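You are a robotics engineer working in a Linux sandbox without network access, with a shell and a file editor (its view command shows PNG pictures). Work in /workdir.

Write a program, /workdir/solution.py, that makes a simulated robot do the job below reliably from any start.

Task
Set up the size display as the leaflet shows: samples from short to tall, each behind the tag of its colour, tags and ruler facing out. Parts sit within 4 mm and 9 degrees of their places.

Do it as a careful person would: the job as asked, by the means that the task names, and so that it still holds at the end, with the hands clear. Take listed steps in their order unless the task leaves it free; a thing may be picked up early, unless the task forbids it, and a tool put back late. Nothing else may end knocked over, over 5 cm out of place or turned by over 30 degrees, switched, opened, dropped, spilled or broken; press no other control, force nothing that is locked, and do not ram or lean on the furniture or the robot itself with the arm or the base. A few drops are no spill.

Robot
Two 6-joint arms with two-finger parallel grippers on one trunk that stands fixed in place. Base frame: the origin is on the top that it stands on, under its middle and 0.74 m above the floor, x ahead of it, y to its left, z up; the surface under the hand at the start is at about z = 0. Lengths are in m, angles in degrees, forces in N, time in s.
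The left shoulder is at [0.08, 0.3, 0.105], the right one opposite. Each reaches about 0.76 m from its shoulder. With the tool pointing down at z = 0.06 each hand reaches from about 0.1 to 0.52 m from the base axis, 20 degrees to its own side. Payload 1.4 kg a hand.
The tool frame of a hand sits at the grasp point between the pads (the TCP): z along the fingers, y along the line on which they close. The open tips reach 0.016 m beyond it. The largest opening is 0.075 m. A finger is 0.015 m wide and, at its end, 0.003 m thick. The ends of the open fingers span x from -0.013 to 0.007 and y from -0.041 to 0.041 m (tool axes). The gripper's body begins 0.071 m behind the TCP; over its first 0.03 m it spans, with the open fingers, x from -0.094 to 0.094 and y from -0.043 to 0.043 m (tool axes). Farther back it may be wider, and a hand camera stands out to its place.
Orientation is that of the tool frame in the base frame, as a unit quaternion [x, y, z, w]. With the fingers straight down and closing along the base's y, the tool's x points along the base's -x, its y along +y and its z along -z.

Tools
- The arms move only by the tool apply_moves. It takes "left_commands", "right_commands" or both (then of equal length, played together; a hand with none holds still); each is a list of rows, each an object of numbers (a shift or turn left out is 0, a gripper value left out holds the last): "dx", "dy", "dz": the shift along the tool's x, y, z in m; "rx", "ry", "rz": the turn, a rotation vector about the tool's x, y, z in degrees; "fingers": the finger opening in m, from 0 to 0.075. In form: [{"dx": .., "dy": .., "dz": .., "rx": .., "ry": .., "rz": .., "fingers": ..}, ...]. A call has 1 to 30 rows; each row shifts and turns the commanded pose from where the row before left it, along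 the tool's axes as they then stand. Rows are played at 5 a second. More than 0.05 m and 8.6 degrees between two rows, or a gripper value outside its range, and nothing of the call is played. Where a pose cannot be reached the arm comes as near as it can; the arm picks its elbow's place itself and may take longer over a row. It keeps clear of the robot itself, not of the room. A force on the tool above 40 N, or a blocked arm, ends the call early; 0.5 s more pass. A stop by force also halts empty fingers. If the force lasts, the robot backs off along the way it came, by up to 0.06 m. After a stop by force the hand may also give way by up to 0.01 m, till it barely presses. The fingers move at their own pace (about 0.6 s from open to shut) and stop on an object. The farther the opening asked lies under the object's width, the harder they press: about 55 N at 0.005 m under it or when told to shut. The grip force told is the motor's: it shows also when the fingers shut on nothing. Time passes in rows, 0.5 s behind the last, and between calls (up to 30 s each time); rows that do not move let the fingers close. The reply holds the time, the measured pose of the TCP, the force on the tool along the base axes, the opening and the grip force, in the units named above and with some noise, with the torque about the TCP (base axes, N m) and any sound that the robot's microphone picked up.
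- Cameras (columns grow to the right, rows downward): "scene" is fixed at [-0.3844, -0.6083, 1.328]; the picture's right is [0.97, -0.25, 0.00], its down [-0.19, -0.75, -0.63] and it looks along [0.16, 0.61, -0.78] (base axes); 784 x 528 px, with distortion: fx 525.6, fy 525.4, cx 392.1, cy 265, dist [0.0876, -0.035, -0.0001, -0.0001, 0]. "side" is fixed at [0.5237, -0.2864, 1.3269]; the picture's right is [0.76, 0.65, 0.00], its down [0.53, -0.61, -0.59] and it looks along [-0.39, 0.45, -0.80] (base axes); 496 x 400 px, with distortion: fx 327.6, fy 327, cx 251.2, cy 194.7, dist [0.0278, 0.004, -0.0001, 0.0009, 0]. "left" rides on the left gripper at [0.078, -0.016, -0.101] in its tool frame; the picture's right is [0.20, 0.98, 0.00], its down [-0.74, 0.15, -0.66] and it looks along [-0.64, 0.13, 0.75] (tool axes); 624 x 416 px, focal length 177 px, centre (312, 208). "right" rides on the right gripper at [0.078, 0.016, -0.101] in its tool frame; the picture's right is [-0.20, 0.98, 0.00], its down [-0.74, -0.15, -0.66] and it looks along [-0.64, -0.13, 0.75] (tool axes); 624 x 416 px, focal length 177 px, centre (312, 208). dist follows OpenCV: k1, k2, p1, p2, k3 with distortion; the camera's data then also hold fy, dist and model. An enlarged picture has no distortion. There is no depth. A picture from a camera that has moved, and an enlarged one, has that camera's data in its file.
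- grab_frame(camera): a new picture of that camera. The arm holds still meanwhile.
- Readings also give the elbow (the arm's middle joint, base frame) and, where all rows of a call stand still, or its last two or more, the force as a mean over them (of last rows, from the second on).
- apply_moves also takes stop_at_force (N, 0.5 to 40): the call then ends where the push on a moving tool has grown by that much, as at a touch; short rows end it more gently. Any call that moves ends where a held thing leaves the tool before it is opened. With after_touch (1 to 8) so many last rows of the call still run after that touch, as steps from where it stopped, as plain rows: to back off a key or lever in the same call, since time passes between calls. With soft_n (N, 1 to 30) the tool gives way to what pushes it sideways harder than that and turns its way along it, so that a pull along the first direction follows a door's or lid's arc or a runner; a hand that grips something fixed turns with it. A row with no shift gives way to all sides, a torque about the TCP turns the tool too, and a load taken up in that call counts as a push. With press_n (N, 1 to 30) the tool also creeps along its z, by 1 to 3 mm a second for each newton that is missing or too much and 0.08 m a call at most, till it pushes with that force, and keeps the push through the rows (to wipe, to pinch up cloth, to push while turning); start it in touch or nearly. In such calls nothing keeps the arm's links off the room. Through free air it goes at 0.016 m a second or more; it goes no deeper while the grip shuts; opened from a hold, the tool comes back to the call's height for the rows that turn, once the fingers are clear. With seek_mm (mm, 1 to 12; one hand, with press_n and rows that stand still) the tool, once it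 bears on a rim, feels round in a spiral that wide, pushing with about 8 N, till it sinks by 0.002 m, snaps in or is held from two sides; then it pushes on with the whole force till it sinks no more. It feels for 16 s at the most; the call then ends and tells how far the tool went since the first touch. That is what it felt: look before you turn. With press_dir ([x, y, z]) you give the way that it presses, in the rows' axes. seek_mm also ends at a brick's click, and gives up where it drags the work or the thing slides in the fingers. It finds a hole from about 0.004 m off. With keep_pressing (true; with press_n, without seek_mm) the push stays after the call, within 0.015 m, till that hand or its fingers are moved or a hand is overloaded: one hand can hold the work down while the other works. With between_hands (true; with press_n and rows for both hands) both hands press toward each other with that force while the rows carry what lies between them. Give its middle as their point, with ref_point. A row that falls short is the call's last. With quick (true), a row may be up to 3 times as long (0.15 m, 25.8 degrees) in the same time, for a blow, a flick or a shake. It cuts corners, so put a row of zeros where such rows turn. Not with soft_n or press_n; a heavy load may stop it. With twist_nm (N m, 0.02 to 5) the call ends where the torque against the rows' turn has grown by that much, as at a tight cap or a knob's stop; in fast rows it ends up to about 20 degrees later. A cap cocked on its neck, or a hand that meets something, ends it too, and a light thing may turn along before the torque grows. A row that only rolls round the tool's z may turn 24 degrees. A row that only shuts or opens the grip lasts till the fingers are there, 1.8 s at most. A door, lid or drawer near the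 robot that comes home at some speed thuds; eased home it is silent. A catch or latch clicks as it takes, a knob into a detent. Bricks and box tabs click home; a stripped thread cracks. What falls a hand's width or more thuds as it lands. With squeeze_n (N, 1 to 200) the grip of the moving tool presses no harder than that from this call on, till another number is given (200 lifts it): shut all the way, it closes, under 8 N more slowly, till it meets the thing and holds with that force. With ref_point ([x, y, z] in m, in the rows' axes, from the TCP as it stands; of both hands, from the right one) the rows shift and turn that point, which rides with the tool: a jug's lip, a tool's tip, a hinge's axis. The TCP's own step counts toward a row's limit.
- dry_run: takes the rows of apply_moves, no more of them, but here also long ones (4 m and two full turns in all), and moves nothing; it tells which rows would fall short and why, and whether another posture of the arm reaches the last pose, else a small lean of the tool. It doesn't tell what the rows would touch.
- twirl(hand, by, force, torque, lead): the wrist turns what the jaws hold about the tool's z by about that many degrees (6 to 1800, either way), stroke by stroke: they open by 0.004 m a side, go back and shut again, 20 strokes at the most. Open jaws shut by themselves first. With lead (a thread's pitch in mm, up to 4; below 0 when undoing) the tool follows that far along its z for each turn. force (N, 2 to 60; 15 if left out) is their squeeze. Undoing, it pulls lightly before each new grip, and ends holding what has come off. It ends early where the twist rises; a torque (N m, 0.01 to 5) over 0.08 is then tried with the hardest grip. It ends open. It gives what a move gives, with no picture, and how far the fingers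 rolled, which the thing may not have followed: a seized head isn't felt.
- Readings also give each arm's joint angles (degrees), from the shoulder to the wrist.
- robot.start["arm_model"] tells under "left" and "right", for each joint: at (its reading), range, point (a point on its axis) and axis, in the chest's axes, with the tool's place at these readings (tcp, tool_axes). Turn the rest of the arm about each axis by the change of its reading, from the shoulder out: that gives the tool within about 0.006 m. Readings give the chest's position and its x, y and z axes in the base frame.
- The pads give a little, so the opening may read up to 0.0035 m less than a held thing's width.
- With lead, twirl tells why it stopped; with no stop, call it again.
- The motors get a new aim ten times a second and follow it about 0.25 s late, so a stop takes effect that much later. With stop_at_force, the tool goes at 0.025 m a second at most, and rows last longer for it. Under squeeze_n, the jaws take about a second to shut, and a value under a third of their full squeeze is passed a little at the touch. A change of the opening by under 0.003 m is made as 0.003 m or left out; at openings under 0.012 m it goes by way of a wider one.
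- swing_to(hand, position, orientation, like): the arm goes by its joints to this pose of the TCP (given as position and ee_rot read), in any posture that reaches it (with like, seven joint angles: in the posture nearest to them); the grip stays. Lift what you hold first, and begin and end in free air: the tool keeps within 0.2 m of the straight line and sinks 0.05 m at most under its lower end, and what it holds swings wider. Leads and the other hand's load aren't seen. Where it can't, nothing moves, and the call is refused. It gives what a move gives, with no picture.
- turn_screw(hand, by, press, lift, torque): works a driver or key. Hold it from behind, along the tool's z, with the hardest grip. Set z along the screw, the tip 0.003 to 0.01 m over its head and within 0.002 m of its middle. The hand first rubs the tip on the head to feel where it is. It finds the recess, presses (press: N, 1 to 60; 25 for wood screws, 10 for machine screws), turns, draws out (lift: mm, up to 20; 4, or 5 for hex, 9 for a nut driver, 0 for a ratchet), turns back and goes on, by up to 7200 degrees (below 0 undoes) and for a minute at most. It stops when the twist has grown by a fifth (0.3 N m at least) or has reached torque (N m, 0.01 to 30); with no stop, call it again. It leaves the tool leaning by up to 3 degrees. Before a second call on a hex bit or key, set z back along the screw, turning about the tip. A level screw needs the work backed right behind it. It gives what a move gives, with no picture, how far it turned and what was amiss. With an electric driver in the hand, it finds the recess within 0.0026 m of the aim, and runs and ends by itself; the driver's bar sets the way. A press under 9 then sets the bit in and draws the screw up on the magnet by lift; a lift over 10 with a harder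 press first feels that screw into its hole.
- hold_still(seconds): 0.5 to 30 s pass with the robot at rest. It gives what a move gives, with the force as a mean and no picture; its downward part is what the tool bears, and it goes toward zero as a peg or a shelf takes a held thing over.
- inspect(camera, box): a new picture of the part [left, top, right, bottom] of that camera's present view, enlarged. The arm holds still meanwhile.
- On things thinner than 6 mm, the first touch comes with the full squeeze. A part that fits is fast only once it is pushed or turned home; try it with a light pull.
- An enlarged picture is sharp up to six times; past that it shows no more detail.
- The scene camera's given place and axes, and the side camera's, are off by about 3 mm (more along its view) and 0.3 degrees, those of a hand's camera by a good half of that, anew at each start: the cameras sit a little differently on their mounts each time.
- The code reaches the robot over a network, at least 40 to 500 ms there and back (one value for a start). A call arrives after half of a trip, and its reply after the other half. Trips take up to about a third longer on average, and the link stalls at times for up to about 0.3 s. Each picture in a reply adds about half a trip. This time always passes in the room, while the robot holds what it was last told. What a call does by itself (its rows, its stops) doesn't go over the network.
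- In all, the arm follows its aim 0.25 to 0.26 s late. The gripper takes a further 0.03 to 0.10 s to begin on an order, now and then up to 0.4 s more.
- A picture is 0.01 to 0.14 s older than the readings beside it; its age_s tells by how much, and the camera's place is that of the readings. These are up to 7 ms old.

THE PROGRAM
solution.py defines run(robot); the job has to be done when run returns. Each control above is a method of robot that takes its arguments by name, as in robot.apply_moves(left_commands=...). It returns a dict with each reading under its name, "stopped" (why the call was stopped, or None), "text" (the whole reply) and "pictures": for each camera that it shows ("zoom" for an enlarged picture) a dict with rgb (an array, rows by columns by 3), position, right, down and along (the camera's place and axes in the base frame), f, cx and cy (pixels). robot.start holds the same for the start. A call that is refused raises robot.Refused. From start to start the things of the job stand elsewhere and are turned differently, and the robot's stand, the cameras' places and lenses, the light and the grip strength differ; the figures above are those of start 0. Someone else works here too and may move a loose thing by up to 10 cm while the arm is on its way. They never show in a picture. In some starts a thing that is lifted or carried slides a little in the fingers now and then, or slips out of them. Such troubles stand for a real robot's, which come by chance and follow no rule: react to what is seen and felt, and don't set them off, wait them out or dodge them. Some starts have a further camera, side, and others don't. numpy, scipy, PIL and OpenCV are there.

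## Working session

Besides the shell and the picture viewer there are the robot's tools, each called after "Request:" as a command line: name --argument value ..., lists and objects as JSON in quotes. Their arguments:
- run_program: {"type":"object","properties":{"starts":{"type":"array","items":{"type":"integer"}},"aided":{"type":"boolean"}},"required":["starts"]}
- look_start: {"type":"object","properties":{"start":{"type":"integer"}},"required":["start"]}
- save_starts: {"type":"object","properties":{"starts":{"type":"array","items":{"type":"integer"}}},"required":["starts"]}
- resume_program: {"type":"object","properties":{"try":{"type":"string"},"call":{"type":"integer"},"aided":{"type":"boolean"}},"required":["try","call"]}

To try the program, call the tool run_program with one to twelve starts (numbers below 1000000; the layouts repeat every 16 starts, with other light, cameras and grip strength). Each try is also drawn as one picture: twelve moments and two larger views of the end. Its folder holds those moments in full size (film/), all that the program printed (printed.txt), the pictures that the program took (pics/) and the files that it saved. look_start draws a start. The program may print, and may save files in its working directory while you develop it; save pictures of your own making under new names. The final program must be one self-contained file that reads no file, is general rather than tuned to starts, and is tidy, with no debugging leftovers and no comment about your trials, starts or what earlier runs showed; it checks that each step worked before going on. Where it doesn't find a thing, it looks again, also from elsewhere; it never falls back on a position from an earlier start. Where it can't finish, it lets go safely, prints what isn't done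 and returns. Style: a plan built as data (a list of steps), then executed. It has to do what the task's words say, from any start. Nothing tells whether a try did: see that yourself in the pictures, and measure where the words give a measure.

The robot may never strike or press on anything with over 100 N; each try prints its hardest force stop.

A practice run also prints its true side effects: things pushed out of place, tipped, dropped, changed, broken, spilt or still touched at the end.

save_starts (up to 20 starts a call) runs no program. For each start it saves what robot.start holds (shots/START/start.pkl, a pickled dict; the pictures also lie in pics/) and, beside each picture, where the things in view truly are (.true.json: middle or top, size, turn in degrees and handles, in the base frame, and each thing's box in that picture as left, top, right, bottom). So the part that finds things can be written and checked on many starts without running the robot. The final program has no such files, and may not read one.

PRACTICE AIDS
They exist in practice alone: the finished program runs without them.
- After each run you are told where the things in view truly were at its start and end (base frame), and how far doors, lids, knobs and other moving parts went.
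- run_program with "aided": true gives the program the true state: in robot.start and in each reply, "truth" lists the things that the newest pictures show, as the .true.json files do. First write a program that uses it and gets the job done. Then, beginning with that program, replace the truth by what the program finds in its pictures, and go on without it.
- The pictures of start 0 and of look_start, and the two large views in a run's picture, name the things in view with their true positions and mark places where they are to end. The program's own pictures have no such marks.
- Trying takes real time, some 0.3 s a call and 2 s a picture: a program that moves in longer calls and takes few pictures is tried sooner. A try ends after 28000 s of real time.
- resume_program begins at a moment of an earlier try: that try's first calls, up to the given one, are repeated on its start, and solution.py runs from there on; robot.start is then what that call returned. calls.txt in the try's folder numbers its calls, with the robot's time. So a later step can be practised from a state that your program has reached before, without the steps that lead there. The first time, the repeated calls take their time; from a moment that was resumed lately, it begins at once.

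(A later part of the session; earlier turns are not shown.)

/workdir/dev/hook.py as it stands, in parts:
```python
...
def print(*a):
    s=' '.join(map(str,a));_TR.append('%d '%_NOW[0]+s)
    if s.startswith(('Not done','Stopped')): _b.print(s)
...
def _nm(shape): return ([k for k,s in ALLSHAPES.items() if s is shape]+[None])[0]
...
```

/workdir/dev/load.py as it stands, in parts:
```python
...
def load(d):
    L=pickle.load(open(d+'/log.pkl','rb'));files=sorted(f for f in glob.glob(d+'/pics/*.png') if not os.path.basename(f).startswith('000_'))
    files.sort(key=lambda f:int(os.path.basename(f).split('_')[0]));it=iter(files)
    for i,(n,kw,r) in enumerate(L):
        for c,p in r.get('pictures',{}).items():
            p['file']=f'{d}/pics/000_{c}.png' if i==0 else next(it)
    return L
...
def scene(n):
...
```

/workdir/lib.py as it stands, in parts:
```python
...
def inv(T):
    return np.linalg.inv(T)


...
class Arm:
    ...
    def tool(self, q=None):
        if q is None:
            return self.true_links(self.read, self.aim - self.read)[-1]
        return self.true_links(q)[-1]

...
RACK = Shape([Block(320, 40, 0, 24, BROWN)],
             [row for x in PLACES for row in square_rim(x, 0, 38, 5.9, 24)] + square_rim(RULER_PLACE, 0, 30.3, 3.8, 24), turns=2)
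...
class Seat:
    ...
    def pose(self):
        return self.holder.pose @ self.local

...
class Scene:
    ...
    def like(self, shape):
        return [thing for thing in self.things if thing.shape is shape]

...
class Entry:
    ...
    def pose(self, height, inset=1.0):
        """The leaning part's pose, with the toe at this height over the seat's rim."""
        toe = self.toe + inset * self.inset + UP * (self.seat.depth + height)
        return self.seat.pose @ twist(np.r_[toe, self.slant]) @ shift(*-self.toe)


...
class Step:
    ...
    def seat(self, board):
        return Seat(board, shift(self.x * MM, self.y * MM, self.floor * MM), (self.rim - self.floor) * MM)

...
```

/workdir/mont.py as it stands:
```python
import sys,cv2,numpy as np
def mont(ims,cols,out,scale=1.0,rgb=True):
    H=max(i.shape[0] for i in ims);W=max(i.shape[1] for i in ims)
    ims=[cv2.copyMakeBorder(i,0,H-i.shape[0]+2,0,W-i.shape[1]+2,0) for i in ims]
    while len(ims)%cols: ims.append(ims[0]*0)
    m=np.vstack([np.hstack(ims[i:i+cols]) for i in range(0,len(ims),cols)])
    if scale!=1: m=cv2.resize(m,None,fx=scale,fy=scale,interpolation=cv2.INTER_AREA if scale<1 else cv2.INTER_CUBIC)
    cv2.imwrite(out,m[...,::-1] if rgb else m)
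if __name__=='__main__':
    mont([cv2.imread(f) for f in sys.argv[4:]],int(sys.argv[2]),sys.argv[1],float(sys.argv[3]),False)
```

```bash
cd /workdir; cat src/80_plan.py; cat dev/hook.py; cat dev/load.py; cat build.py; cat dev/ed.py; ls dev
```

```text
# ---------------------------------------------------------------- the plan

@dataclass(eq=False)
class Step:
    """A part, and its place on the board: x and y, and the heights of the seat's floor and rim (mm)."""
    stage: int              # the number of its picture on the leaflet
    what: str
    shape: Shape
    x: float
    y: float
    floor: float
    rim: float
    after: "Step" = None    # the step that makes its seat

    def seat(self, board):
        return Seat(board, shift(self.x * MM, self.y * MM, self.floor * MM), (self.rim - self.floor) * MM)

    def is_done(self, scene):
        return bool(scene) and any(self.seat(scene.board).has(part) for part in scene.like(self.shape))


PLAN = [Step(2, f"plinth {k + 1}", PLINTH, x, 20, 20, 28) for k, x in enumerate(PLACES)]
PLAN += [Step(3, name, shape, plinth.x, 20, 30, 48, plinth) for (name, shape), plinth in zip(SAMPLES.items(), PLAN)]
PLAN += [Step(4, "ruler", RULER, RULER_PLACE, 20, 8, 28)]
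PLAN += [Step(5, f"{name}'s tag", shape, x, -40, 16, 28) for (name, shape), x in zip(TAGS.items(), PLACES)]


def carry_out(worker, troubles):
    """Do the steps that are not done, stage by stage; one that fails gets a second turn at the end of its stage."""
    scene = worker.scene

    def is_placed(part):
        return any(step.shape is part.shape and step.seat(scene.board).has(part) for step in PLAN)

    for _, stage in itertools.groupby(PLAN, lambda step: step.stage):
        for step in list(stage) * 2:
            if step.after and not step.after.is_done(scene):
                troubles[step] = f"{step.after.what} is not in place"
            elif not step.is_done(scene) and not worker.load:
                print(f"Placing: {step.what}.")
                try:
                    worker.set_up(step.what, step.shape, step.seat(scene.board), is_placed)
                except Failed as failure:
                    troubles[step] = failure


def run(robot):
    worker, troubles = Worker(robot), {}
    try:
        worker.survey()
        carry_out(worker, troubles)
        worker.review()
        carry_out(worker, troubles)
        worker.park()
    except (Failed, robot.Refused) as failure:
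        print(f"Stopped, as {failure}.")
    for step in PLAN:
        if not step.is_done(worker.scene):
            print(f"Not done: {step.what}, as {troubles.get(step, 'the work did not get that far')}.")
import pickle as _pickle, traceback as _tb, builtins as _b, sys as _sys
_TR=[];_NOW=[0]
def print(*a):
    s=' '.join(map(str,a));_TR.append('%d '%_NOW[0]+s)
    if s.startswith(('Not done','Stopped')): _b.print(s)
class _Logger:
    def __init__(s, robot):
        s.r, s.start, s.Refused, s.log = robot, robot.start, robot.Refused, []
        s.keep('start', {}, robot.start)
    def keep(s, name, kw, reply):
        r = {k: v for k, v in reply.items() if k != 'text' or name in ('dry_run',) or kw.get('press_n') or reply.get('stopped')}
        r['pictures'] = {c: {k: v for k, v in p.items() if k != 'rgb'} for c, p in reply.get('pictures', {}).items()}
        s.log.append((name, kw, r));_NOW[0]=len(s.log)-1
    def __getattr__(s, name):
        def call(**kw):
            try: reply = getattr(s.r, name)(**kw)
            except s.Refused as e:
                s.log.append((name, kw, dict(refused=str(e)))); raise
            s.keep(name, kw, reply); return reply
        return call
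_fit=fit;NOTES=[];_FITS=[]
def _nm(shape): return ([k for k,s in ALLSHAPES.items() if s is shape]+[None])[0]
def fit(shape,views,pose,spread,things=(),reach=.008,slack=0.0,lenient=False):
    f=_fit(shape,views,pose,spread,things,reach,slack,lenient)
    who=_sys._getframe(1).f_code.co_name
    if len(views)==1 and who not in('calibrate','settle','<genexpr>','find_board'):
        v=views[0];nm=[(_nm(m.shape),m.pose) for m in shape.members] if isinstance(shape,Group) else _nm(shape)
        if nm: _FITS.append(dict(call=_NOW[0],who=who,shape=nm,start=pose,pose=f.pose,spread=spread,reach=reach,lenient=lenient,support=f.support,count=f.count,hand=v.arm.hand,q=v.q,pull=v.pull,width=v.width,error=v.arm.error.copy(),gains=v.arm.gains,
            things=[(_nm(t.shape),t.pose) for t in things if _nm(t.shape)]))
    return f
ALLSHAPES=dict(board=BOARD,rack=RACK,tray=TRAY,leaflet=LEAFLET,plinth=PLINTH,ruler=RULER,**SAMPLES,**{k+' tag':s for k,s in TAGS.items()})
_run = run
def run(robot):
    np.set_printoptions(precision=1,suppress=True,linewidth=170)
    L = _Logger(robot)
    try: _run(L)
    except Exception: print(_tb.format_exc()[-1500:]);_b.print(_tb.format_exc()[-200:])
    finally:
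        _pickle.dump(L.log, open('log.pkl', 'wb')); _pickle.dump(NOTES, open('notes.pkl', 'wb')); _pickle.dump(_FITS, open('fits.pkl', 'wb')); open('trace.txt','w').write('\n'.join(_TR)+'\n')
        _b.print('troubles',sum('Recovering' in t for t in _TR))
import copy as _copy
_recover=Worker.recover;_choose=Worker.choose
def _snap(w,tag):
    S=w.scene;ld=w.load
    NOTES.append(dict(call=_NOW[0],tag=tag,things=[(_nm(t.shape),t.pose.copy(),t.berth) for t in S.things],taken=np.packbits(S.taken),arm=w.arm.hand,
        arms=[dict(error=a.error,read=a.read,aim=a.aim,width=a.width,opening=a.opening,barred=list(a.barred),gains=a.gains) for a in w.arms],
        load=ld and (_nm(ld.part.shape),ld.grip.tool.copy(),ld.grip.width,_nm(ld.seat.holder.shape),ld.seat.local,ld.seat.depth)))
def _rec(w,t): _snap(w,str(t));return _recover(w,t)
def _cho(w,*a):
    m=_choose(w,*a)
    if m is None or not NOTES: _snap(w,'choose')
    return m
Worker.recover=_rec;Worker.choose=_cho
import sys,glob,pickle,os; sys.path.insert(0,'/workdir')
from lib import *
from mont import mont
np.set_printoptions(precision=3,suppress=True,linewidth=170)
def load(d):
    L=pickle.load(open(d+'/log.pkl','rb'));files=sorted(f for f in glob.glob(d+'/pics/*.png') if not os.path.basename(f).startswith('000_'))
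    files.sort(key=lambda f:int(os.path.basename(f).split('_')[0]));it=iter(files)
    for i,(n,kw,r) in enumerate(L):
        for c,p in r.get('pictures',{}).items():
            p['file']=f'{d}/pics/000_{c}.png' if i==0 else next(it)
    return L
def rgb(p): return cv2.imread(p['file'])[...,::-1].copy()
def sdir(n): return glob.glob(f'/workdir/runs/01[01]_start{32+n}')[0]
def truth_of(L):
    out=[]
    for n,kw,r in L:
        for t in r.get('truth',[]) or []:
            if not any(o['name']==t['name'] and norm(np.subtract(o['centre'],t['centre']))<.01 for o in out): out.append(t)
    return out
def views_of(d):
    L=load(d)
    class R: start=L[0][2]
    arms={h:Arm(R,h) for h in SIDES};V=[];cmd={h:links(a.read)[-1] for h,a in arms.items()}
    for n,kw,r in L[1:]:
        if n=='apply_moves':
            for h,a in arms.items():
                for row in kw.get(h+'_commands',[]): cmd[h]=cmd[h]@rowT(row)
                a.note(r);a.aim=joints_for(cmd[h])
        elif n in('grab_frame','inspect'):
            p=list(r['pictures'].values())[0];v=View(arms[kw['camera']],dict(p,rgb=rgb(p)));v.file=p['file'];V.append(v)
    for a in arms.values():
        W=[v.rgb for v in V if v.arm is a and v.f<200]
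        if W: a.gains=whiteness(W)
    return arms,V,truth_of(L)
def draw(v,things,im=None,k=1):
    im=cv2.resize(v.rgb,None,fx=k,fy=k,interpolation=cv2.INTER_CUBIC) if im is None else im
    for t in things:
        P=apply(t.pose,t.shape.edges(apply(inv(t.pose),v.camera[:3,3]))[0]);h=v.hidden(P,[o for o in things if o is not t])
        for p,hh in zip(v.project(P),h):
            if v.inside(p): cv2.circle(im,tuple(((p*k-.5)*16).astype(int)),12,(255,0,255) if not hh else (0,200,255),-1,cv2.LINE_AA,4)
    return im
ORDER=['pill capsule','monocular','penlight','key light','match case']
def scene(n):
    arms,V,T=views_of(sdir(n));E,B=pickle.load(open(f'/workdir/tmp/cal{n}.pkl','rb'))
    for h,a in arms.items(): a.error=E[h]
    for v in V: v.locate()
    tb=[t for t in T if t['name']=='display board'][0];G=B@inv(standing(*tb['centre'][:2],tb['yaw']*DEG))
    P=lambda t:G@standing(*t['centre'][:2],t['yaw']*DEG,t['foot_top_z'][0])
    th=[Thing('board',BOARD,B)];ru=[t for t in T if t['name']=='short ruler'][0];th.append(Thing('ruler',RULER,P(ru)))
    tags=sorted([t for t in T if t['name']=='size tag'],key=lambda t:-t['centre'][1])
    R=P(tags[0]);R=R@shift(.135-norm(np.subtract(tags[0]['centre'],ru['centre'])[:2]),0,-.012)
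    for k,x in zip(ORDER,PLACES): th.append(Thing(k+' tag',TAGS[k],R@shift(x*MM,0,.012)))
    th.append(Thing('rack',RACK,R))
    for t in T:
        if t['name']=='plinth': th.append(Thing('plinth',PLINTH,P(t)))
        if t['name'] in SAMPLES: th.append(Thing(t['name'],SAMPLES[t['name']],P(t)))
    return arms,V,th
def crop(v,shape,pose,things=(),size=240,slack=3):
    eye=v.camera[:3,3];P=apply(pose,shape.edges(apply(inv(pose),eye))[0]);uv=v.project(P);keep=v.inside(uv,4);keep[keep]=~v.hidden(P[keep],things)
    off,_=v.find_edges(shape,pose,slack,things);c=v.project(apply(pose,shape.corners));c=c[v.inside(c,-100)] if v.inside(c,-100).any() else c
    m=(c.max(0)+c.min(0))/2;k=size/(np.ptp(c,axis=0).max()*1.25+12);A=np.array([[k,0,size/2-k*(m[0]-.5)-.5],[0,k,size/2-k*(m[1]-.5)-.5]])
    im=cv2.warpAffine(v.rgb,A,(size,size),flags=cv2.INTER_CUBIC);im=(255*(im/255)**.7).astype(np.uint8)
    for p,o in zip(uv[keep],off): cv2.circle(im,tuple((((p-m)*k+size/2-.5)*16).astype(int)),18,(255,0,0) if np.isnan(o) else (0,255,0) if abs(o)<1.3 else (255,255,0),-1,cv2.LINE_AA,4)
    return im
def fake_scene(n):
    arms,V,th=scene(n);S=Scene.__new__(Scene);S.arms=list(arms.values());S.board=th[0];S.things=list(th)
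    S.things+=[Thing('leaflet',LEAFLET,p,8*MM) for p in pickle.load(open(f'/workdir/tmp/leaf{n}.pkl','rb'))]
    pen=[t for t in th if t.name=='penlight'][0]
    W=[v for v in V if v.f<200]
    tray=settle(TRAY,V,best_oblong(votes(V,GRID+UP*.02,BROWN)*(norm(GRID-pen.pose[:3,3])<.16)*(th[[t.name for t in th].index('rack')].distance(GRID)>.005),TRAY),S.things,yaw=2*DEG);S.things.append(Thing('tray',TRAY,tray.pose))
    S.wide=W;S.map_clutter();return S,V
def moves(d,h='left'):
    L=load(d)
    class R: start=L[0][2]
    a=Arm(R,h);cmd=links(a.read)[-1];out=[]
    for i,(nm,kw,r) in enumerate(L):
        if nm=='apply_moves' and h+'_commands' in kw and 'refused' not in r:
            A=[joints_for(cmd)]
            for row in kw[h+'_commands']: cmd=cmd@rowT(row);A.append(joints_for(cmd))
            q0=a.read;a.note(r);out.append(dict(i=i,aims=np.array(A),q0=q0,q=a.read,kw=kw,r=r))
            if r['stopped'] or any('out of reach' in k for k in r): cmd=links(a.read)[-1]
    return out
ALLSHAPES=dict(board=BOARD,rack=RACK,tray=TRAY,leaflet=LEAFLET,plinth=PLINTH,ruler=RULER,**SAMPLES,**{k+' tag':s for k,s in TAGS.items()})
def fits(d):
    L=load(d);F=pickle.load(open(d+'/fits.pkl','rb'))
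    class R: start=L[0][2]
    for f in F:
        def mk(f=f):
            a=Arm(R,f['hand']);a.error=f['error'];a.gains=f['gains'];a.read=f['q'];a.aim=f['q']+f['pull'];a.width=f['width']
            k=f['call']
            while not L[k][2].get('pictures'): k-=1
            p=list(L[k][2]['pictures'].values())[0];return View(a,dict(p,rgb=rgb(p))),(ALLSHAPES[f['shape']] if isinstance(f['shape'],str) else Group([Thing(n,ALLSHAPES[n],P) for n,P in f['shape']])),[Thing(n,ALLSHAPES[n],P) for n,P in f['things']]
        f['make']=mk
    return F
def show_fit(f,pose=None,k=1):
    v,shape,things=f['make']();pose=f['pose'] if pose is None else pose;eye=v.camera[:3,3];P=apply(pose,shape.edges(apply(inv(pose),eye))[0]);uv=v.project(P);keep=v.inside(uv,4);keep[keep]=~v.hidden(P[keep],things)
    off,_=v.find_edges(shape,pose,4,things,f.get("lenient",False));im=(255*(cv2.resize(v.rgb,None,fx=k,fy=k)/255)**.7).astype(np.uint8)
    for p,o in zip(uv[keep],off): cv2.circle(im,tuple(((p*k-.5)*16).astype(int)),28,(255,0,0) if np.isnan(o) else (0,255,0) if abs(o)<1.3 else (255,255,0),-1,cv2.LINE_AA,4)
    cv2.putText(im,'%d %s %.2f %d'%(f['call'],f['shape'] if isinstance(f['shape'],str) else f['shape'][0][0],f['support'],f['count']),(5,20),0,.7,(255,0,255),2);return im
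def rowT(row): return twist([round(row.get(k,0),n)*u for k,u,n in zip(("dx","dy","dz","rx","ry","rz"),(1,1,1,DEG,DEG,DEG),(4,4,4,2,2,2))])
def notes(d): return pickle.load(open(d+'/notes.pkl','rb'))
def worker_of(d,note,L=None):
    L=L or load(d)
    class R: start=L[0][2]
    w=Worker(R)
    for a,s in zip(w.arms,note['arms']): a.__dict__.update(_c.deepcopy(s));a.command=links(a.aim)[-1]
    S=Scene.__new__(Scene);S.arms=w.arms;S.things=[Thing(n,ALLSHAPES[n],P.copy(),b) for n,P,b in note['things']];S.board=S.things[0];S.doubts=[]
    sh=GRID[::2,::2].shape[:2]+(50,);S.taken=np.unpackbits(note['taken'])[:np.prod(sh)].reshape(sh)>0;S.keep_clutter(True)
    w.scene=S;w.arm=w.arms[note['arm']=='right']
    if note['load']:
        n,tool,width,h,local,depth=note['load'];w.load=Load(Thing(n,ALLSHAPES[n]),Grip(w.arm,tool,width),Seat(S.like(ALLSHAPES[h])[0] if h else BENCH,local,depth),inv(tool));w.in_hand()
    return w
import copy as _c
def all_views(d,note,lo=0,hi=10**9):
    L=load(d)
    class R: start=L[0][2]
    arms={h:Arm(R,h) for h in SIDES};V=[];cmd={h:links(a.read)[-1] for h,a in arms.items()}
    for a,s in zip(arms.values(),note['arms']): a.error=s['error'];a.gains=s['gains']
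    for i,(n,kw,r) in enumerate(L):
        if i==0 or 'refused' in r: continue
        if i>hi: break
        if n=='swing_to':
            a=arms[kw['hand']];cmd[a.hand]=links(a.read)[-1];a.aim=a.read;a.note(r)
        elif n=='apply_moves':
            for h,a in arms.items():
                for row in kw.get(h+'_commands',[]): cmd[h]=cmd[h]@rowT(row)
                a.note(r)
                if r['stopped'] and h+'_commands' in kw: cmd[h]=links(a.read)[-1]
                a.aim=joints_for(cmd[h])
        elif n in('grab_frame','inspect') and i>=lo:
            p=list(r['pictures'].values())[0];v=View(arms[kw['camera']],dict(p,rgb=rgb(p)));v.call=i;v.file=p['file'];V.append(v)
    return V
#!/usr/bin/env python3
"""build.py [dev-file ...]: lib.py = src/*; solution.py = src/* + dev files, or without dev files the tidy final file"""
import glob,sys,re
src='\n\n'.join(open(f).read() for f in sorted(glob.glob('/workdir/src/*.py')))
open('/workdir/lib.py','w').write(src)
if sys.argv[1:]:
    out=src+''.join('\n\n'+open(f).read() for f in sys.argv[1:])
else:
    out=re.sub(r'\n        def dbg.*\n.*# dbg\n','',src)
    out=''.join(l for l in out.splitlines(True) if not l.rstrip().endswith('# dbg'))
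compile(out,'solution.py','exec')
open('/workdir/solution.py','w').write(out)
print(out.count('\n'),'lines')
def sub(f,a,b):
    f='/workdir/'+f;s=open(f).read();assert s.count(a)==1,(f,s.count(a),a);open(f,'w').write(s.replace(a,b))
def between(f,a,b,new):
    f='/workdir/'+f;s=open(f).read();assert s.count(a)==1,(f,s.count(a),a);i=s.index(a);j=s.index(b,i+1) if b else len(s);open(f,'w').write(s[:i]+new+s[j:])
HEAD,GEO,ARM,SHP,VIS,SEA,CAL,SCN,PLN,WRK,RUN=['src/'+n+'.py' for n in '00_head 10_geometry 20_arm 30_shapes 40_vision 45_search 50_calibration 55_scene 60_planner 70_worker 80_plan'.split()]
drop.py
dry.py
dry2.py
e1.py
e2.py
e3.py
e9.py
ed.py
endpics.py
exp1.py
exp2.py
exp3.py
exp4.py
hook.py
load.py
mk_held.py
mon.sh
selfcol.py
sf.py
sf2.py
sheet.py
survey.py
t_115.py
t_130.py
t_150.py
t_150b.py
t_88.py
t_88b.py
t_all.py
t_b.py
t_cal.py
t_cb.py
t_cb2.py
t_cb3.py
t_cb4.py
t_ch.py
t_col.py
t_conf.py
t_dim.py
t_dim2.py
t_dist.py
t_dk.py
t_drop_plan.py
t_drops.py
t_drops2.py
t_expo.py
t_faces.py
t_faces2.py
t_fake.py
t_g.py
t_held.py
t_held2.py
t_heldb.py
t_heldb2.py
t_heldv.py
t_hi.py
t_hi2.py
t_hm.py
t_hm2.py
t_home.py
t_img.py
t_inh.py
t_k.py
t_lag.py
t_lead.py
t_lead2.py
t_lead3.py
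t_leaf.py
t_leaf2.py
t_marks.py
t_moved.py
t_ms.py
t_ms2.py
t_ms3.py
t_one.py
t_ortho.py
t_own.py
t_own2.py
t_pc.py
t_pick.py
t_pill.py
t_plan.py
t_plan2.py
t_print.py
t_prof.py
t_rack.py
t_rack2.py
t_re.py
t_re2.py
t_re3.py
t_rk.py
t_rk2.py
t_scene.py
t_see.py
t_short.py
t_slip.py
t_slot.py
t_still.py
t_stop.py
t_sv.py
t_thin.py
t_tr.py
t_tv.py
t_v.py
t_van.py
t_watch.py
t_why.py
t_why2.py
t_why3.py
t_why4.py
t_wig.py
tb.py
tr.py
unused.py
```

```bash
cd /workdir; cp -r src tmp/src_ctx11; cd dev; cat tb.py; cat t_hm2.py | head -60; ls ../runs/026_start150
```

```text
import sys,re
# tb.py run... : troubles per step
for d in sys.argv[1:]:
    out=[];step=''
    for l in open('/workdir/runs/%s/trace.txt'%d):
        if 'STEP' in l: step=l.split('STEP')[1].strip();new=True
        elif 'TROUBLE' in l:
            t=l.split('TROUBLE')[1].strip().replace('the ','').replace(' is not where it was',' LOST')
            if out and out[-1][1]==t and not new: out[-1][2]+=1
            else: out.append([('['+step+'] ' if new else '')+l.split()[0],t,1])
            new=False
    print(d,'; '.join('%s %s%s'%(a,t,' x%d'%n if n>1 else '') for a,t,n in out)[:1100])
from load import *
import lib,time
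lib.print=lambda *a:None
T=[]
for d in sys.argv[1:]:
    F=[f for f in fits('/workdir/runs/'+d) if f['who']=='fit_from' and f['shape'].split()[-1] in('tag','ruler')];by={}
    for f in F: by.setdefault(f['call'],[]).append(f)
    for c,fs in list(by.items())[1::5][:4]:
        v,shape,things=fs[0]['make']();old=max(fs[:2],key=lambda f:f['count']*f['support']**2)
        held=inv(v.tool)@old['pose'];K=v_=None
        spread = spread_in(held, [2 * MM, 1 * MM, 2 * MM, 0.6 * DEG, 1.5 * DEG, 0.8 * DEG])
        s=fit(shape,[v],old['pose'],spread,things,6*MM,lenient=True)
        C=inv(s.knowledge+inv(spread_in(held,[20*MM,1*MM,20*MM,.6*DEG,15*DEG,.8*DEG])))
        print(d[-3:],c,fs[0]['shape'],s.count,s.sought,(np.sqrt(np.diag(C))/U).round(1))
        im=crop(v,shape,old['pose'],things,300);cv2.putText(im,'%s %d'%(d[-3:],c),(5,20),0,.6,(255,0,255),2);T.append(im)
while len(T)%4: T.append(T[0]*0)
cv2.imwrite('/workdir/tmp/a.png',np.vstack([np.hstack(T[i:i+4]) for i in range(0,len(T),4)])[...,::-1])
calls.txt
film
film.png
fits.pkl
log.pkl
notes.pkl
pics
printed.txt
solution.py
trace.txt
```

```bash
cd /workdir; for s in 160 168 169 172 173 167; do echo == $s; cat runs/02[78]_start$s/printed.txt | grep -v '^Placing' | cut -c1-220 | head -50; done; nproc; free -g
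```

```text
== 160
Recovering, as the plinth did not go in.
Recovering, as the plinth did not go in.
Recovering, as the left arm stopped short (stopped in row 9 (left hand): the held thing left the tool; the commanded pose is now the measured one).
Recovering, as the monocular's tag did not go in.
Recovering, as the monocular's tag did not go in.
Recovering, as the penlight's tag did not go in.
Recovering, as the penlight's tag did not go in.
Recovering, as the penlight's tag did not go in.
== 168
Recovering, as the monocular did not go in.
Recovering, as the ruler did not go in.
Recovering, as the ruler did not go in.
Recovering, as the ruler did not go in.
Recovering, as the ruler is not where it was.
Recovering, as the pill capsule's tag did not go in.
Not done: ruler, as it is out of reach.
== 169
Recovering, as the plinth is not where it was.
Recovering, as the ruler did not go in.
Recovering, as the ruler did not go in.
Recovering, as the ruler did not go in.
== 172
Recovering, as the ruler missed its seat.
Recovering, as the ruler did not go in.
Recovering, as the ruler did not go in.
Recovering, as the ruler did not go in.
== 173
Recovering, as the penlight's tag missed its seat.
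Recovering, as the penlight's tag missed its seat.
Recovering, as the left hand did not get to its place.
Recovering, as the penlight's tag missed its seat.
Recovering, as the left hand did not get to its place.
Recovering, as the penlight's tag is not where it was.
Recovering, as there is no room to set the penlight's tag in.
Recovering, as there is no room to set the penlight's tag in.
Recovering, as there is no room to set the penlight's tag in.
Recovering, as the penlight's tag is not where it was.
Recovering, as the penlight's tag is not where it was.
Recovering, as the penlight's tag is not where it was.
Recovering, as the penlight's tag is not where it was.
Recovering, as the penlight's tag is not where it was.
Recovering, as the penlight's tag is not where it was.
Recovering, as the penlight's tag is not where it was.
Recovering, as the penlight's tag is not where it was.
Recovering, as the penlight's tag is not where it was.
Recovering, as the penlight's tag is not where it was.
Recovering, as the left hand did not get to its place.
Recovering, as the left hand did not get to its place.
Recovering, as the left hand did not get to its place.
Recovering, as the tag rack is not where it was.
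Recovering, as the penlight's tag missed its seat.
Recovering, as there is no room to set the penlight's tag in.
Recovering, as there is no room to set the penlight's tag in.
Recovering, as there is no room to set the penlight's tag in.
Recovering, as there is no room to set the penlight's tag in.
Recovering, as there is no room to set the penlight's tag in.
Recovering, as there is no room to set the penlight's tag in.
Recovering, as there is no room to set the penlight's tag in.
Recovering, as there is no room to set the penlight's tag in.
Recovering, as there is no room to set the penlight's tag in.
Recovering, as there is no room to set the penlight's tag in.
Recovering, as there is no room to set the penlight's tag in.
Recovering, as there is no room to set the penlight's tag in.
Recovering, as there is no room to set the penlight's tag in.
Recovering, as there is no room to set the penlight's tag in.
Recovering, as there is no room to set the penlight's tag in.
Recovering, as there is no room to set the penlight's tag in.
Recovering, as there is no room to set the penlight's tag in.
Recovering, as there is no room to set the penlight's tag in.
Recovering, as there is no room to set the penlight's tag in.
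Recovering, as there is no room to set the penlight's tag in.
Recovering, as there is no room to set the penlight's tag in.
Recovering, as the left hand did not get to its place.
Recovering, as the left hand did not get to its place.
Recovering, as the left hand did not get to its place.
Recovering, as the left hand did not get to its place.
Recovering, as the left hand did not get to its place.
== 167
Recovering, as the plinth is not where it was.
Not done: plinth 5, as it was not found.
Not done: penlight, as plinth 5 is not in place.
2
               total        used        free      shared  buff/cache   available
Mem:               3           0           3           0           0           3
Swap:              0           0           0
```

```bash
cd /workdir/dev; export OMP_NUM_THREADS=1; ls ../runs | tr '\n' ' '; python3 - <<'E'
from load import *
for d in ['026_start150','026_start157','025_start141']:
    L=pickle.load(open('/workdir/runs/%s/log.pkl'%d,'rb'))
    n=[i for i,(a,b,r) in enumerate(L) if r.get('truth')]
    print(d,len(L),len(n))
    if n:
        for t in L[n[-20]][2]['truth']: print(t)
        break
E
cat ../runs/026_start150/trace.txt | tail -70
```

```text
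002_start1 003_start0 004_start1 005_start1 006_start0 006_start12 006_start17 006_start18 006_start5 007_start1 008_start12 009_start20 010_start32 010_start33 010_start34 010_start35 010_start37 010_start38 010_start39 010_start40 011_start36 011_start41 011_start42 011_start43 011_start44 011_start45 011_start46 011_start47 012_start8 013_start8 014_start48 014_start49 014_start57 014_start61 015_start49 015_start57 015_start61 015_start62 016_start0 016_start1 017_start64 017_start65 017_start70 017_start73 018_start82 018_start83 018_start85 018_start86 018_start88 018_start91 019_start104 019_start98 020_start100 020_start102 020_start103 020_start106 020_start107 020_start108 020_start99 021_start99 022_start99 023_start112 023_start113 023_start115 023_start117 023_start119 023_start121 023_start122 024_start112 025_start130 025_start132 025_start134 025_start136 025_start139 025_start140 025_start141 026_start142 026_start143 026_start146 026_start147 026_start149 026_start150 026_start157 027_start160 027_start161 027_start162 027_start163 027_start164 027_start165 027_start166 028_start167 028_start168 028_start169 028_start170 028_start171 028_start172 028_start173 026_start150 2852 0
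026_start157 1039 0
025_start141 955 955
{'name': 'display board', 'centre': [0.411, 0.255, 0.014], 'size': [0.32, 0.11, 0.028], 'yaw': -92.0, 'tilt': 0, 'foot_top_z': [0.0, 0.028]}
{'name': 'short ruler', 'centre': [0.434, 0.389, 0.091], 'size': [0.028, 0.003, 0.165], 'yaw': -92.0, 'tilt': 0, 'foot_top_z': [0.008, 0.173]}
{'name': 'plinth', 'centre': [0.431, 0.286, 0.034], 'size': [0.036, 0.036, 0.028], 'yaw': -2.0, 'tilt': 0, 'foot_top_z': [0.02, 0.048]}
{'name': 'key light', 'centre': [0.432, 0.34, 0.057], 'size': [0.026, 0.026, 0.054], 'yaw': -133.0, 'tilt': 0, 'foot_top_z': [0.03, 0.084]}
{'name': 'size tag', 'centre': [0.373, 0.341, 0.036], 'size': [0.036, 0.004, 0.04], 'yaw': -93.0, 'tilt': 0, 'foot_top_z': [0.016, 0.056]}
{'name': 'plinth', 'centre': [0.43, 0.233, 0.034], 'size': [0.036, 0.036, 0.028], 'yaw': -2.0, 'tilt': 0, 'foot_top_z': [0.02, 0.048]}
{'name': 'pill capsule', 'centre': [0.43, 0.286, 0.064], 'size': [0.024, 0.024, 0.068], 'yaw': 12.0, 'tilt': 0, 'foot_top_z': [0.03, 0.098]}
{'name': 'size tag', 'centre': [0.371, 0.288, 0.036], 'size': [0.036, 0.004, 0.04], 'yaw': -92.0, 'tilt': 0, 'foot_top_z': [0.016, 0.056]}
{'name': 'plinth', 'centre': [0.426, 0.127, 0.034], 'size': [0.036, 0.036, 0.028], 'yaw': -92.0, 'tilt': 0, 'foot_top_z': [0.02, 0.048]}
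{'name': 'match case', 'centre': [0.429, 0.234, 0.072], 'size': [0.029, 0.029, 0.083], 'yaw': -168.0, 'tilt': 0, 'foot_top_z': [0.03, 0.113]}
{'name': 'size tag', 'centre': [0.289, 0.244, 0.041], 'size': [0.036, 0.004, 0.04], 'yaw': 175.0, 'tilt': 90, 'foot_top_z': [0.038, 0.043]}
{'name': 'plinth', 'centre': [0.428, 0.181, 0.034], 'size': [0.036, 0.036, 0.028], 'yaw': 178.0, 'tilt': 0, 'foot_top_z': [0.02, 0.048]}
{'name': 'monocular', 'centre': [0.428, 0.181, 0.08], 'size': [0.026, 0.026, 0.099], 'yaw': 119.0, 'tilt': 0, 'foot_top_z': [0.03, 0.129]}
{'name': 'size tag', 'centre': [0.25, 0.312, 0.032], 'size': [0.036, 0.004, 0.04], 'yaw': -90.0, 'tilt': 6, 'foot_top_z': [0.012, 0.052]}
{'name': 'plinth', 'centre': [0.433, 0.34, 0.034], 'size': [0.036, 0.036, 0.028], 'yaw': 88.0, 'tilt': 0, 'foot_top_z': [0.02, 0.048]}
{'name': 'penlight', 'centre': [0.426, 0.127, 0.091], 'size': [0.024, 0.024, 0.122], 'yaw': -107.0, 'tilt': 0, 'foot_top_z': [0.03, 0.152]}
2072    held 1.0 28 [-1.3 -3.3  0.9  0.1  0.1 -0.3] True 1.0
2072   entry 0.23 [18.  0.  0.] [ 0. 13.  0.] in tool [ 0.8 -0.  -0.5]
2076    see display board 0.81 154 [ 0.7  0.2  0.8 -0.2 -0.1 -0.2] 0
2077    held 0.93 26 [-1.3 -3.4  1.  -0.   0.1 -0.1] False 0.26
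2077    see display board 0.76 114 [ 0.3 -0.1 -0.1 -0.1 -0.  -0.1] 0
2079    held 1.0 25 [ 0.2 -0.   0.  -0.  -0.  -0.1] True 1.0
2079    see display board 0.69 85 [-0.3  1.   0.2  0.  -0.1  0.1] 0
2084      over [-4.8  1.2  1.4] [ 0.  13.   0.1] [-0.5 -1.   0.8 -0.4  0.6  0.2]
2085      dip  [-4.6 -0.7 -6.5] [-0.9 13.2 -0.1] [-0.3  0.8  0.1 -0.1  0.3  0.1]
2086      wall [ 0.5 -1.3 -7.6] [-1.2 12.  -0.1] [-0.2  0.6  0.1  0.5 -0.7  0. ]
2087      push [ 0.9 -1.5 -7.7] [-1.3 11.8 -0.1] [-0.4  0.5  0.3  0.4 -1.5  0. ]
2089      up   [  1.3  -1.2 -12.7] [-0.8 -0.2 -0.1] [ 0.1  0.5  0.3  0.1 -1.4 -0.5]
2091      home [  0.5  -0.1 -13. ] [-0.2  0.1 -0.2] [ 0.3 -0.1  1.1 -1.5  1.9 -0.5]
2096    see display board 0.76 153 [ 1.4 -1.7 -0.6  0.1  0.  -0.1] 0
2096    see match case's tag 0.62 18 [-0.   0.  -0.1 -0.   0.3 -0.2] 0
2096 STEP monocular's tag
2096   take monocular's tag [314.2 283.5  11.9] left 1.67 8 4 True
2100    see tag rack 0.93 62 [ 3.3 -3.2  0.5  0.1  0.  -0.8] 0
2101    see tag rack 0.85 50 [-0.5  0.2  0.3  0.3  0.   0.1] 1
2108    land [ 0.8 -1.1  0.   0.2  0.1 -0.3]
2109    width 3.2 4.0
2112    held 0.8 16 [-1.9 -2.5  0.3  0.1 -0.1 -0.4] True 0.8
2112   entry 0.13 [18.  0.  0.] [ 0. 13.  0.] in tool [ 1.  -0.  -0.1]
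2116    see display board 0.92 161 [-1.   1.6 -0.   0.  -0.1 -0. ] 0
2117    held 0.7 14 [-2.8 -2.6  0.1 -0.2 -0.1 -0.4] False 0.3
2117    see display board 0.89 113 [ 0.1 -0.  -0.1 -0.  -0.3 -0.1] 0
2119    held 0.84 16 [-0.4  0.  -0.1 -0.  -0.1 -0. ] True 0.84
2119    see display board 0.88 107 [-0.5  0.6  0.4  0.  -0.1  0.1] 0
2124      over [-5.4 -0.2  1.5] [ 0. 13. -0.] [-0.5  0.6  0.3  0.5  0.4  0.4]
2125      dip  [-4.9  0.5 -4.2] [-0.6 13.2 -0.1] [-0.3  0.6  0.5 -0.5  0.3  0.3]
2126      wall [-0.8  0.1 -6.2] [-0.6 12.  -0.2] [-0.3  0.7  0.  -0.1 -0.7  0.5]
2127      push [ 3.9  0.5 -7.9] [-0.8 11.1 -0.3] [-0.3  0.4  0.2 -0.2 -0.8  0.4]
2129      up   [  6.6   0.9 -11.3] [ 0.  -1.1 -0.1] [ 0.3 -0.5  0.9 -0.8 -1.  -0.8]
2130      home [  4.6   1.  -11.7] [ 0.1 -0.7 -0.4] [ 0.5  0.1  1.4 -0.5  1.3 -0.4]
2135    see display board 0.83 118 [ 0.1 -0.5 -0.8  0.2 -0.   0.1] 0
2135    see monocular's tag 0.93 26 [-0.1  0.1 -0.4  0.5  0.3 -0.5] 0
2135 STEP penlight's tag
2135   take penlight's tag [313.1 227.6  13. ] left 1.64 24 4 True
2139    see tag rack 0.99 71 [ 0.5 -3.8 -0.9  0.2  0.1  1. ] 0
2140    see tag rack 1.0 71 [-0.6  0.2  0.1  0.4  0.1  0. ] 0
2147    land [ 0.1 -0.2  0.6 -0.  -0.   0.1]
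2148    width 3.2 4.0
2151    held 0.89 24 [-2.7 -2.4  7.3  0.4  0.1  0. ] False 0.2
2151   entry 0.11 [18.  0.  0.] [ 0. 13.  0.] in tool [ 0.9  0.  -0.4]
2155    see display board 0.9 159 [ 0.5  0.1 -0.2  0.1 -0.  -0.1] 0
2156    held 1.0 27 [-0.  -0.1 -0.1 -0.1  0.1 -0. ] True 1.0
2156    see display board 0.98 119 [ 0.3  0.2 -0.2  0.1  0.2 -0. ] 0
2159    held 0.92 24 [-0.1 -0.2  0.1 -0.2  0.1  0. ] True 0.92
2159    see display board 0.97 110 [0.3 0.4 0.4 0.  0.1 0.1] 0
2160      over [-4.7 -0.3  1.6] [-0.1 13.   0.1] [-0.2  0.5  0.6 -1.  -0.3  0.2]
2161      dip  [-3.8 -1.  -5.5] [-0.8 13.   0. ] [-0.1  0.8  0.1 -0.6 -0.2  0.1]
2162      wall [-0.4 -2.3 -7. ] [-1.2 12.3 -0.1] [-0.1  0.5  0.1 -0.8 -0.7  0. ]
2163      push [ 6.1  0.1 -8. ] [-0.9 11.1 -0.3] [-0.1  0.3  0.1 -0.4 -0.7 -0. ]
2165      up   [  6.1   0.6 -13.5] [ 0.  -0.8 -0.3] [ 0.3 -0.6  0.5 -0.1 -0.8 -0.6]
2167      home [  4.1   0.1 -14.2] [-0.1 -0.4 -0.4] [ 0.6 -0.2  0.2  1.3  2.2 -0.5]
2172    see display board 0.99 136 [-1.2 -0.7  0.3 -0.   0.1 -0.1] 0
2172    see penlight's tag 0.77 17 [ 0.  -0.1  0.1  0.  -0.1  0. ] 0
2172 STEP review
2184 STEP plinth 4
2343    glimpses [(0.33, [-58.0, 596.0, 12.0]), (0.27, [-58.0, 383.0, 21.0]), (0.24, [-57.0, 560.0, 14.0]), (0.21, [-56.0, 659.0, 18.0]), (0.14, [-52.0, 171.0, 18.0])]
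2351 STEP plinth 5
2510    glimpses [(0.31, [-60.0, 529.0, 15.0]), (0.26, [-59.0, 597.0, 14.0]), (0.24, [-55.0, 665.0, 19.0]), (0.15, [-57.0, 219.0, 19.0]), (0.11, [-58.0, 657.0, 14.0])]
2514 STEP plinth 4
2673    glimpses [(0.31, [-60.0, 526.0, 15.0]), (0.28, [-59.0, 593.0, 16.0]), (0.25, [-59.0, 660.0, 19.0]), (0.23, [-58.0, 391.0, 18.0]), (0.17, [-56.0, 149.0, 19.0])]
2673 STEP plinth 5
2829    glimpses [(0.44, [-58.0, 436.0, 21.0]), (0.3, [-54.0, 607.0, 16.0]), (0.27, [-56.0, 544.0, 14.0]), (0.14, [-53.0, 212.0, 18.0]), (0.11, [-54.0, 278.0, 18.0])]
2851 Not done: plinth 4, as it was not found.
2851 Not done: plinth 5, as it was not found.
2851 Not done: monocular, as plinth 4 is not in place.
2851 Not done: penlight, as plinth 5 is not in place.
```

```bash
cd /workdir; cat >> dev/hook.py <<'E'
def _wrap(name):
    old=getattr(Worker,name)
    def new(w,*a,**k):
        try: return old(w,*a,**k)
        finally:
            ld=w.load
            NOTES.append(dict(call=_NOW[0],tag='@'+name,board=w.scene.board.pose.copy(),rack=[t.pose.copy() for t in w.scene.like(RACK)],tool=w.arm.tool(),
                part=ld and (_nm(ld.part.shape),w.arm.tool()@inv(ld.grip.tool),ld.grip.tool.copy(),ld.held.copy(),ld.seat.pose.copy()),
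                thing=[(_nm(t.shape),t.pose.copy()) for t in a[:1] if isinstance(t,Thing)]))
    setattr(Worker,name,new)
for _n in ('measure_grip','sight','confirm','relocate','insert'): _wrap(_n)
E
sed -i "s/if m is None or not NOTES: _snap/if m is None or not any('things' in n for n in NOTES): _snap/" dev/hook.py
python3 build.py dev/hook.py; python3 -c "import solution"
```

```text
2256 lines
```

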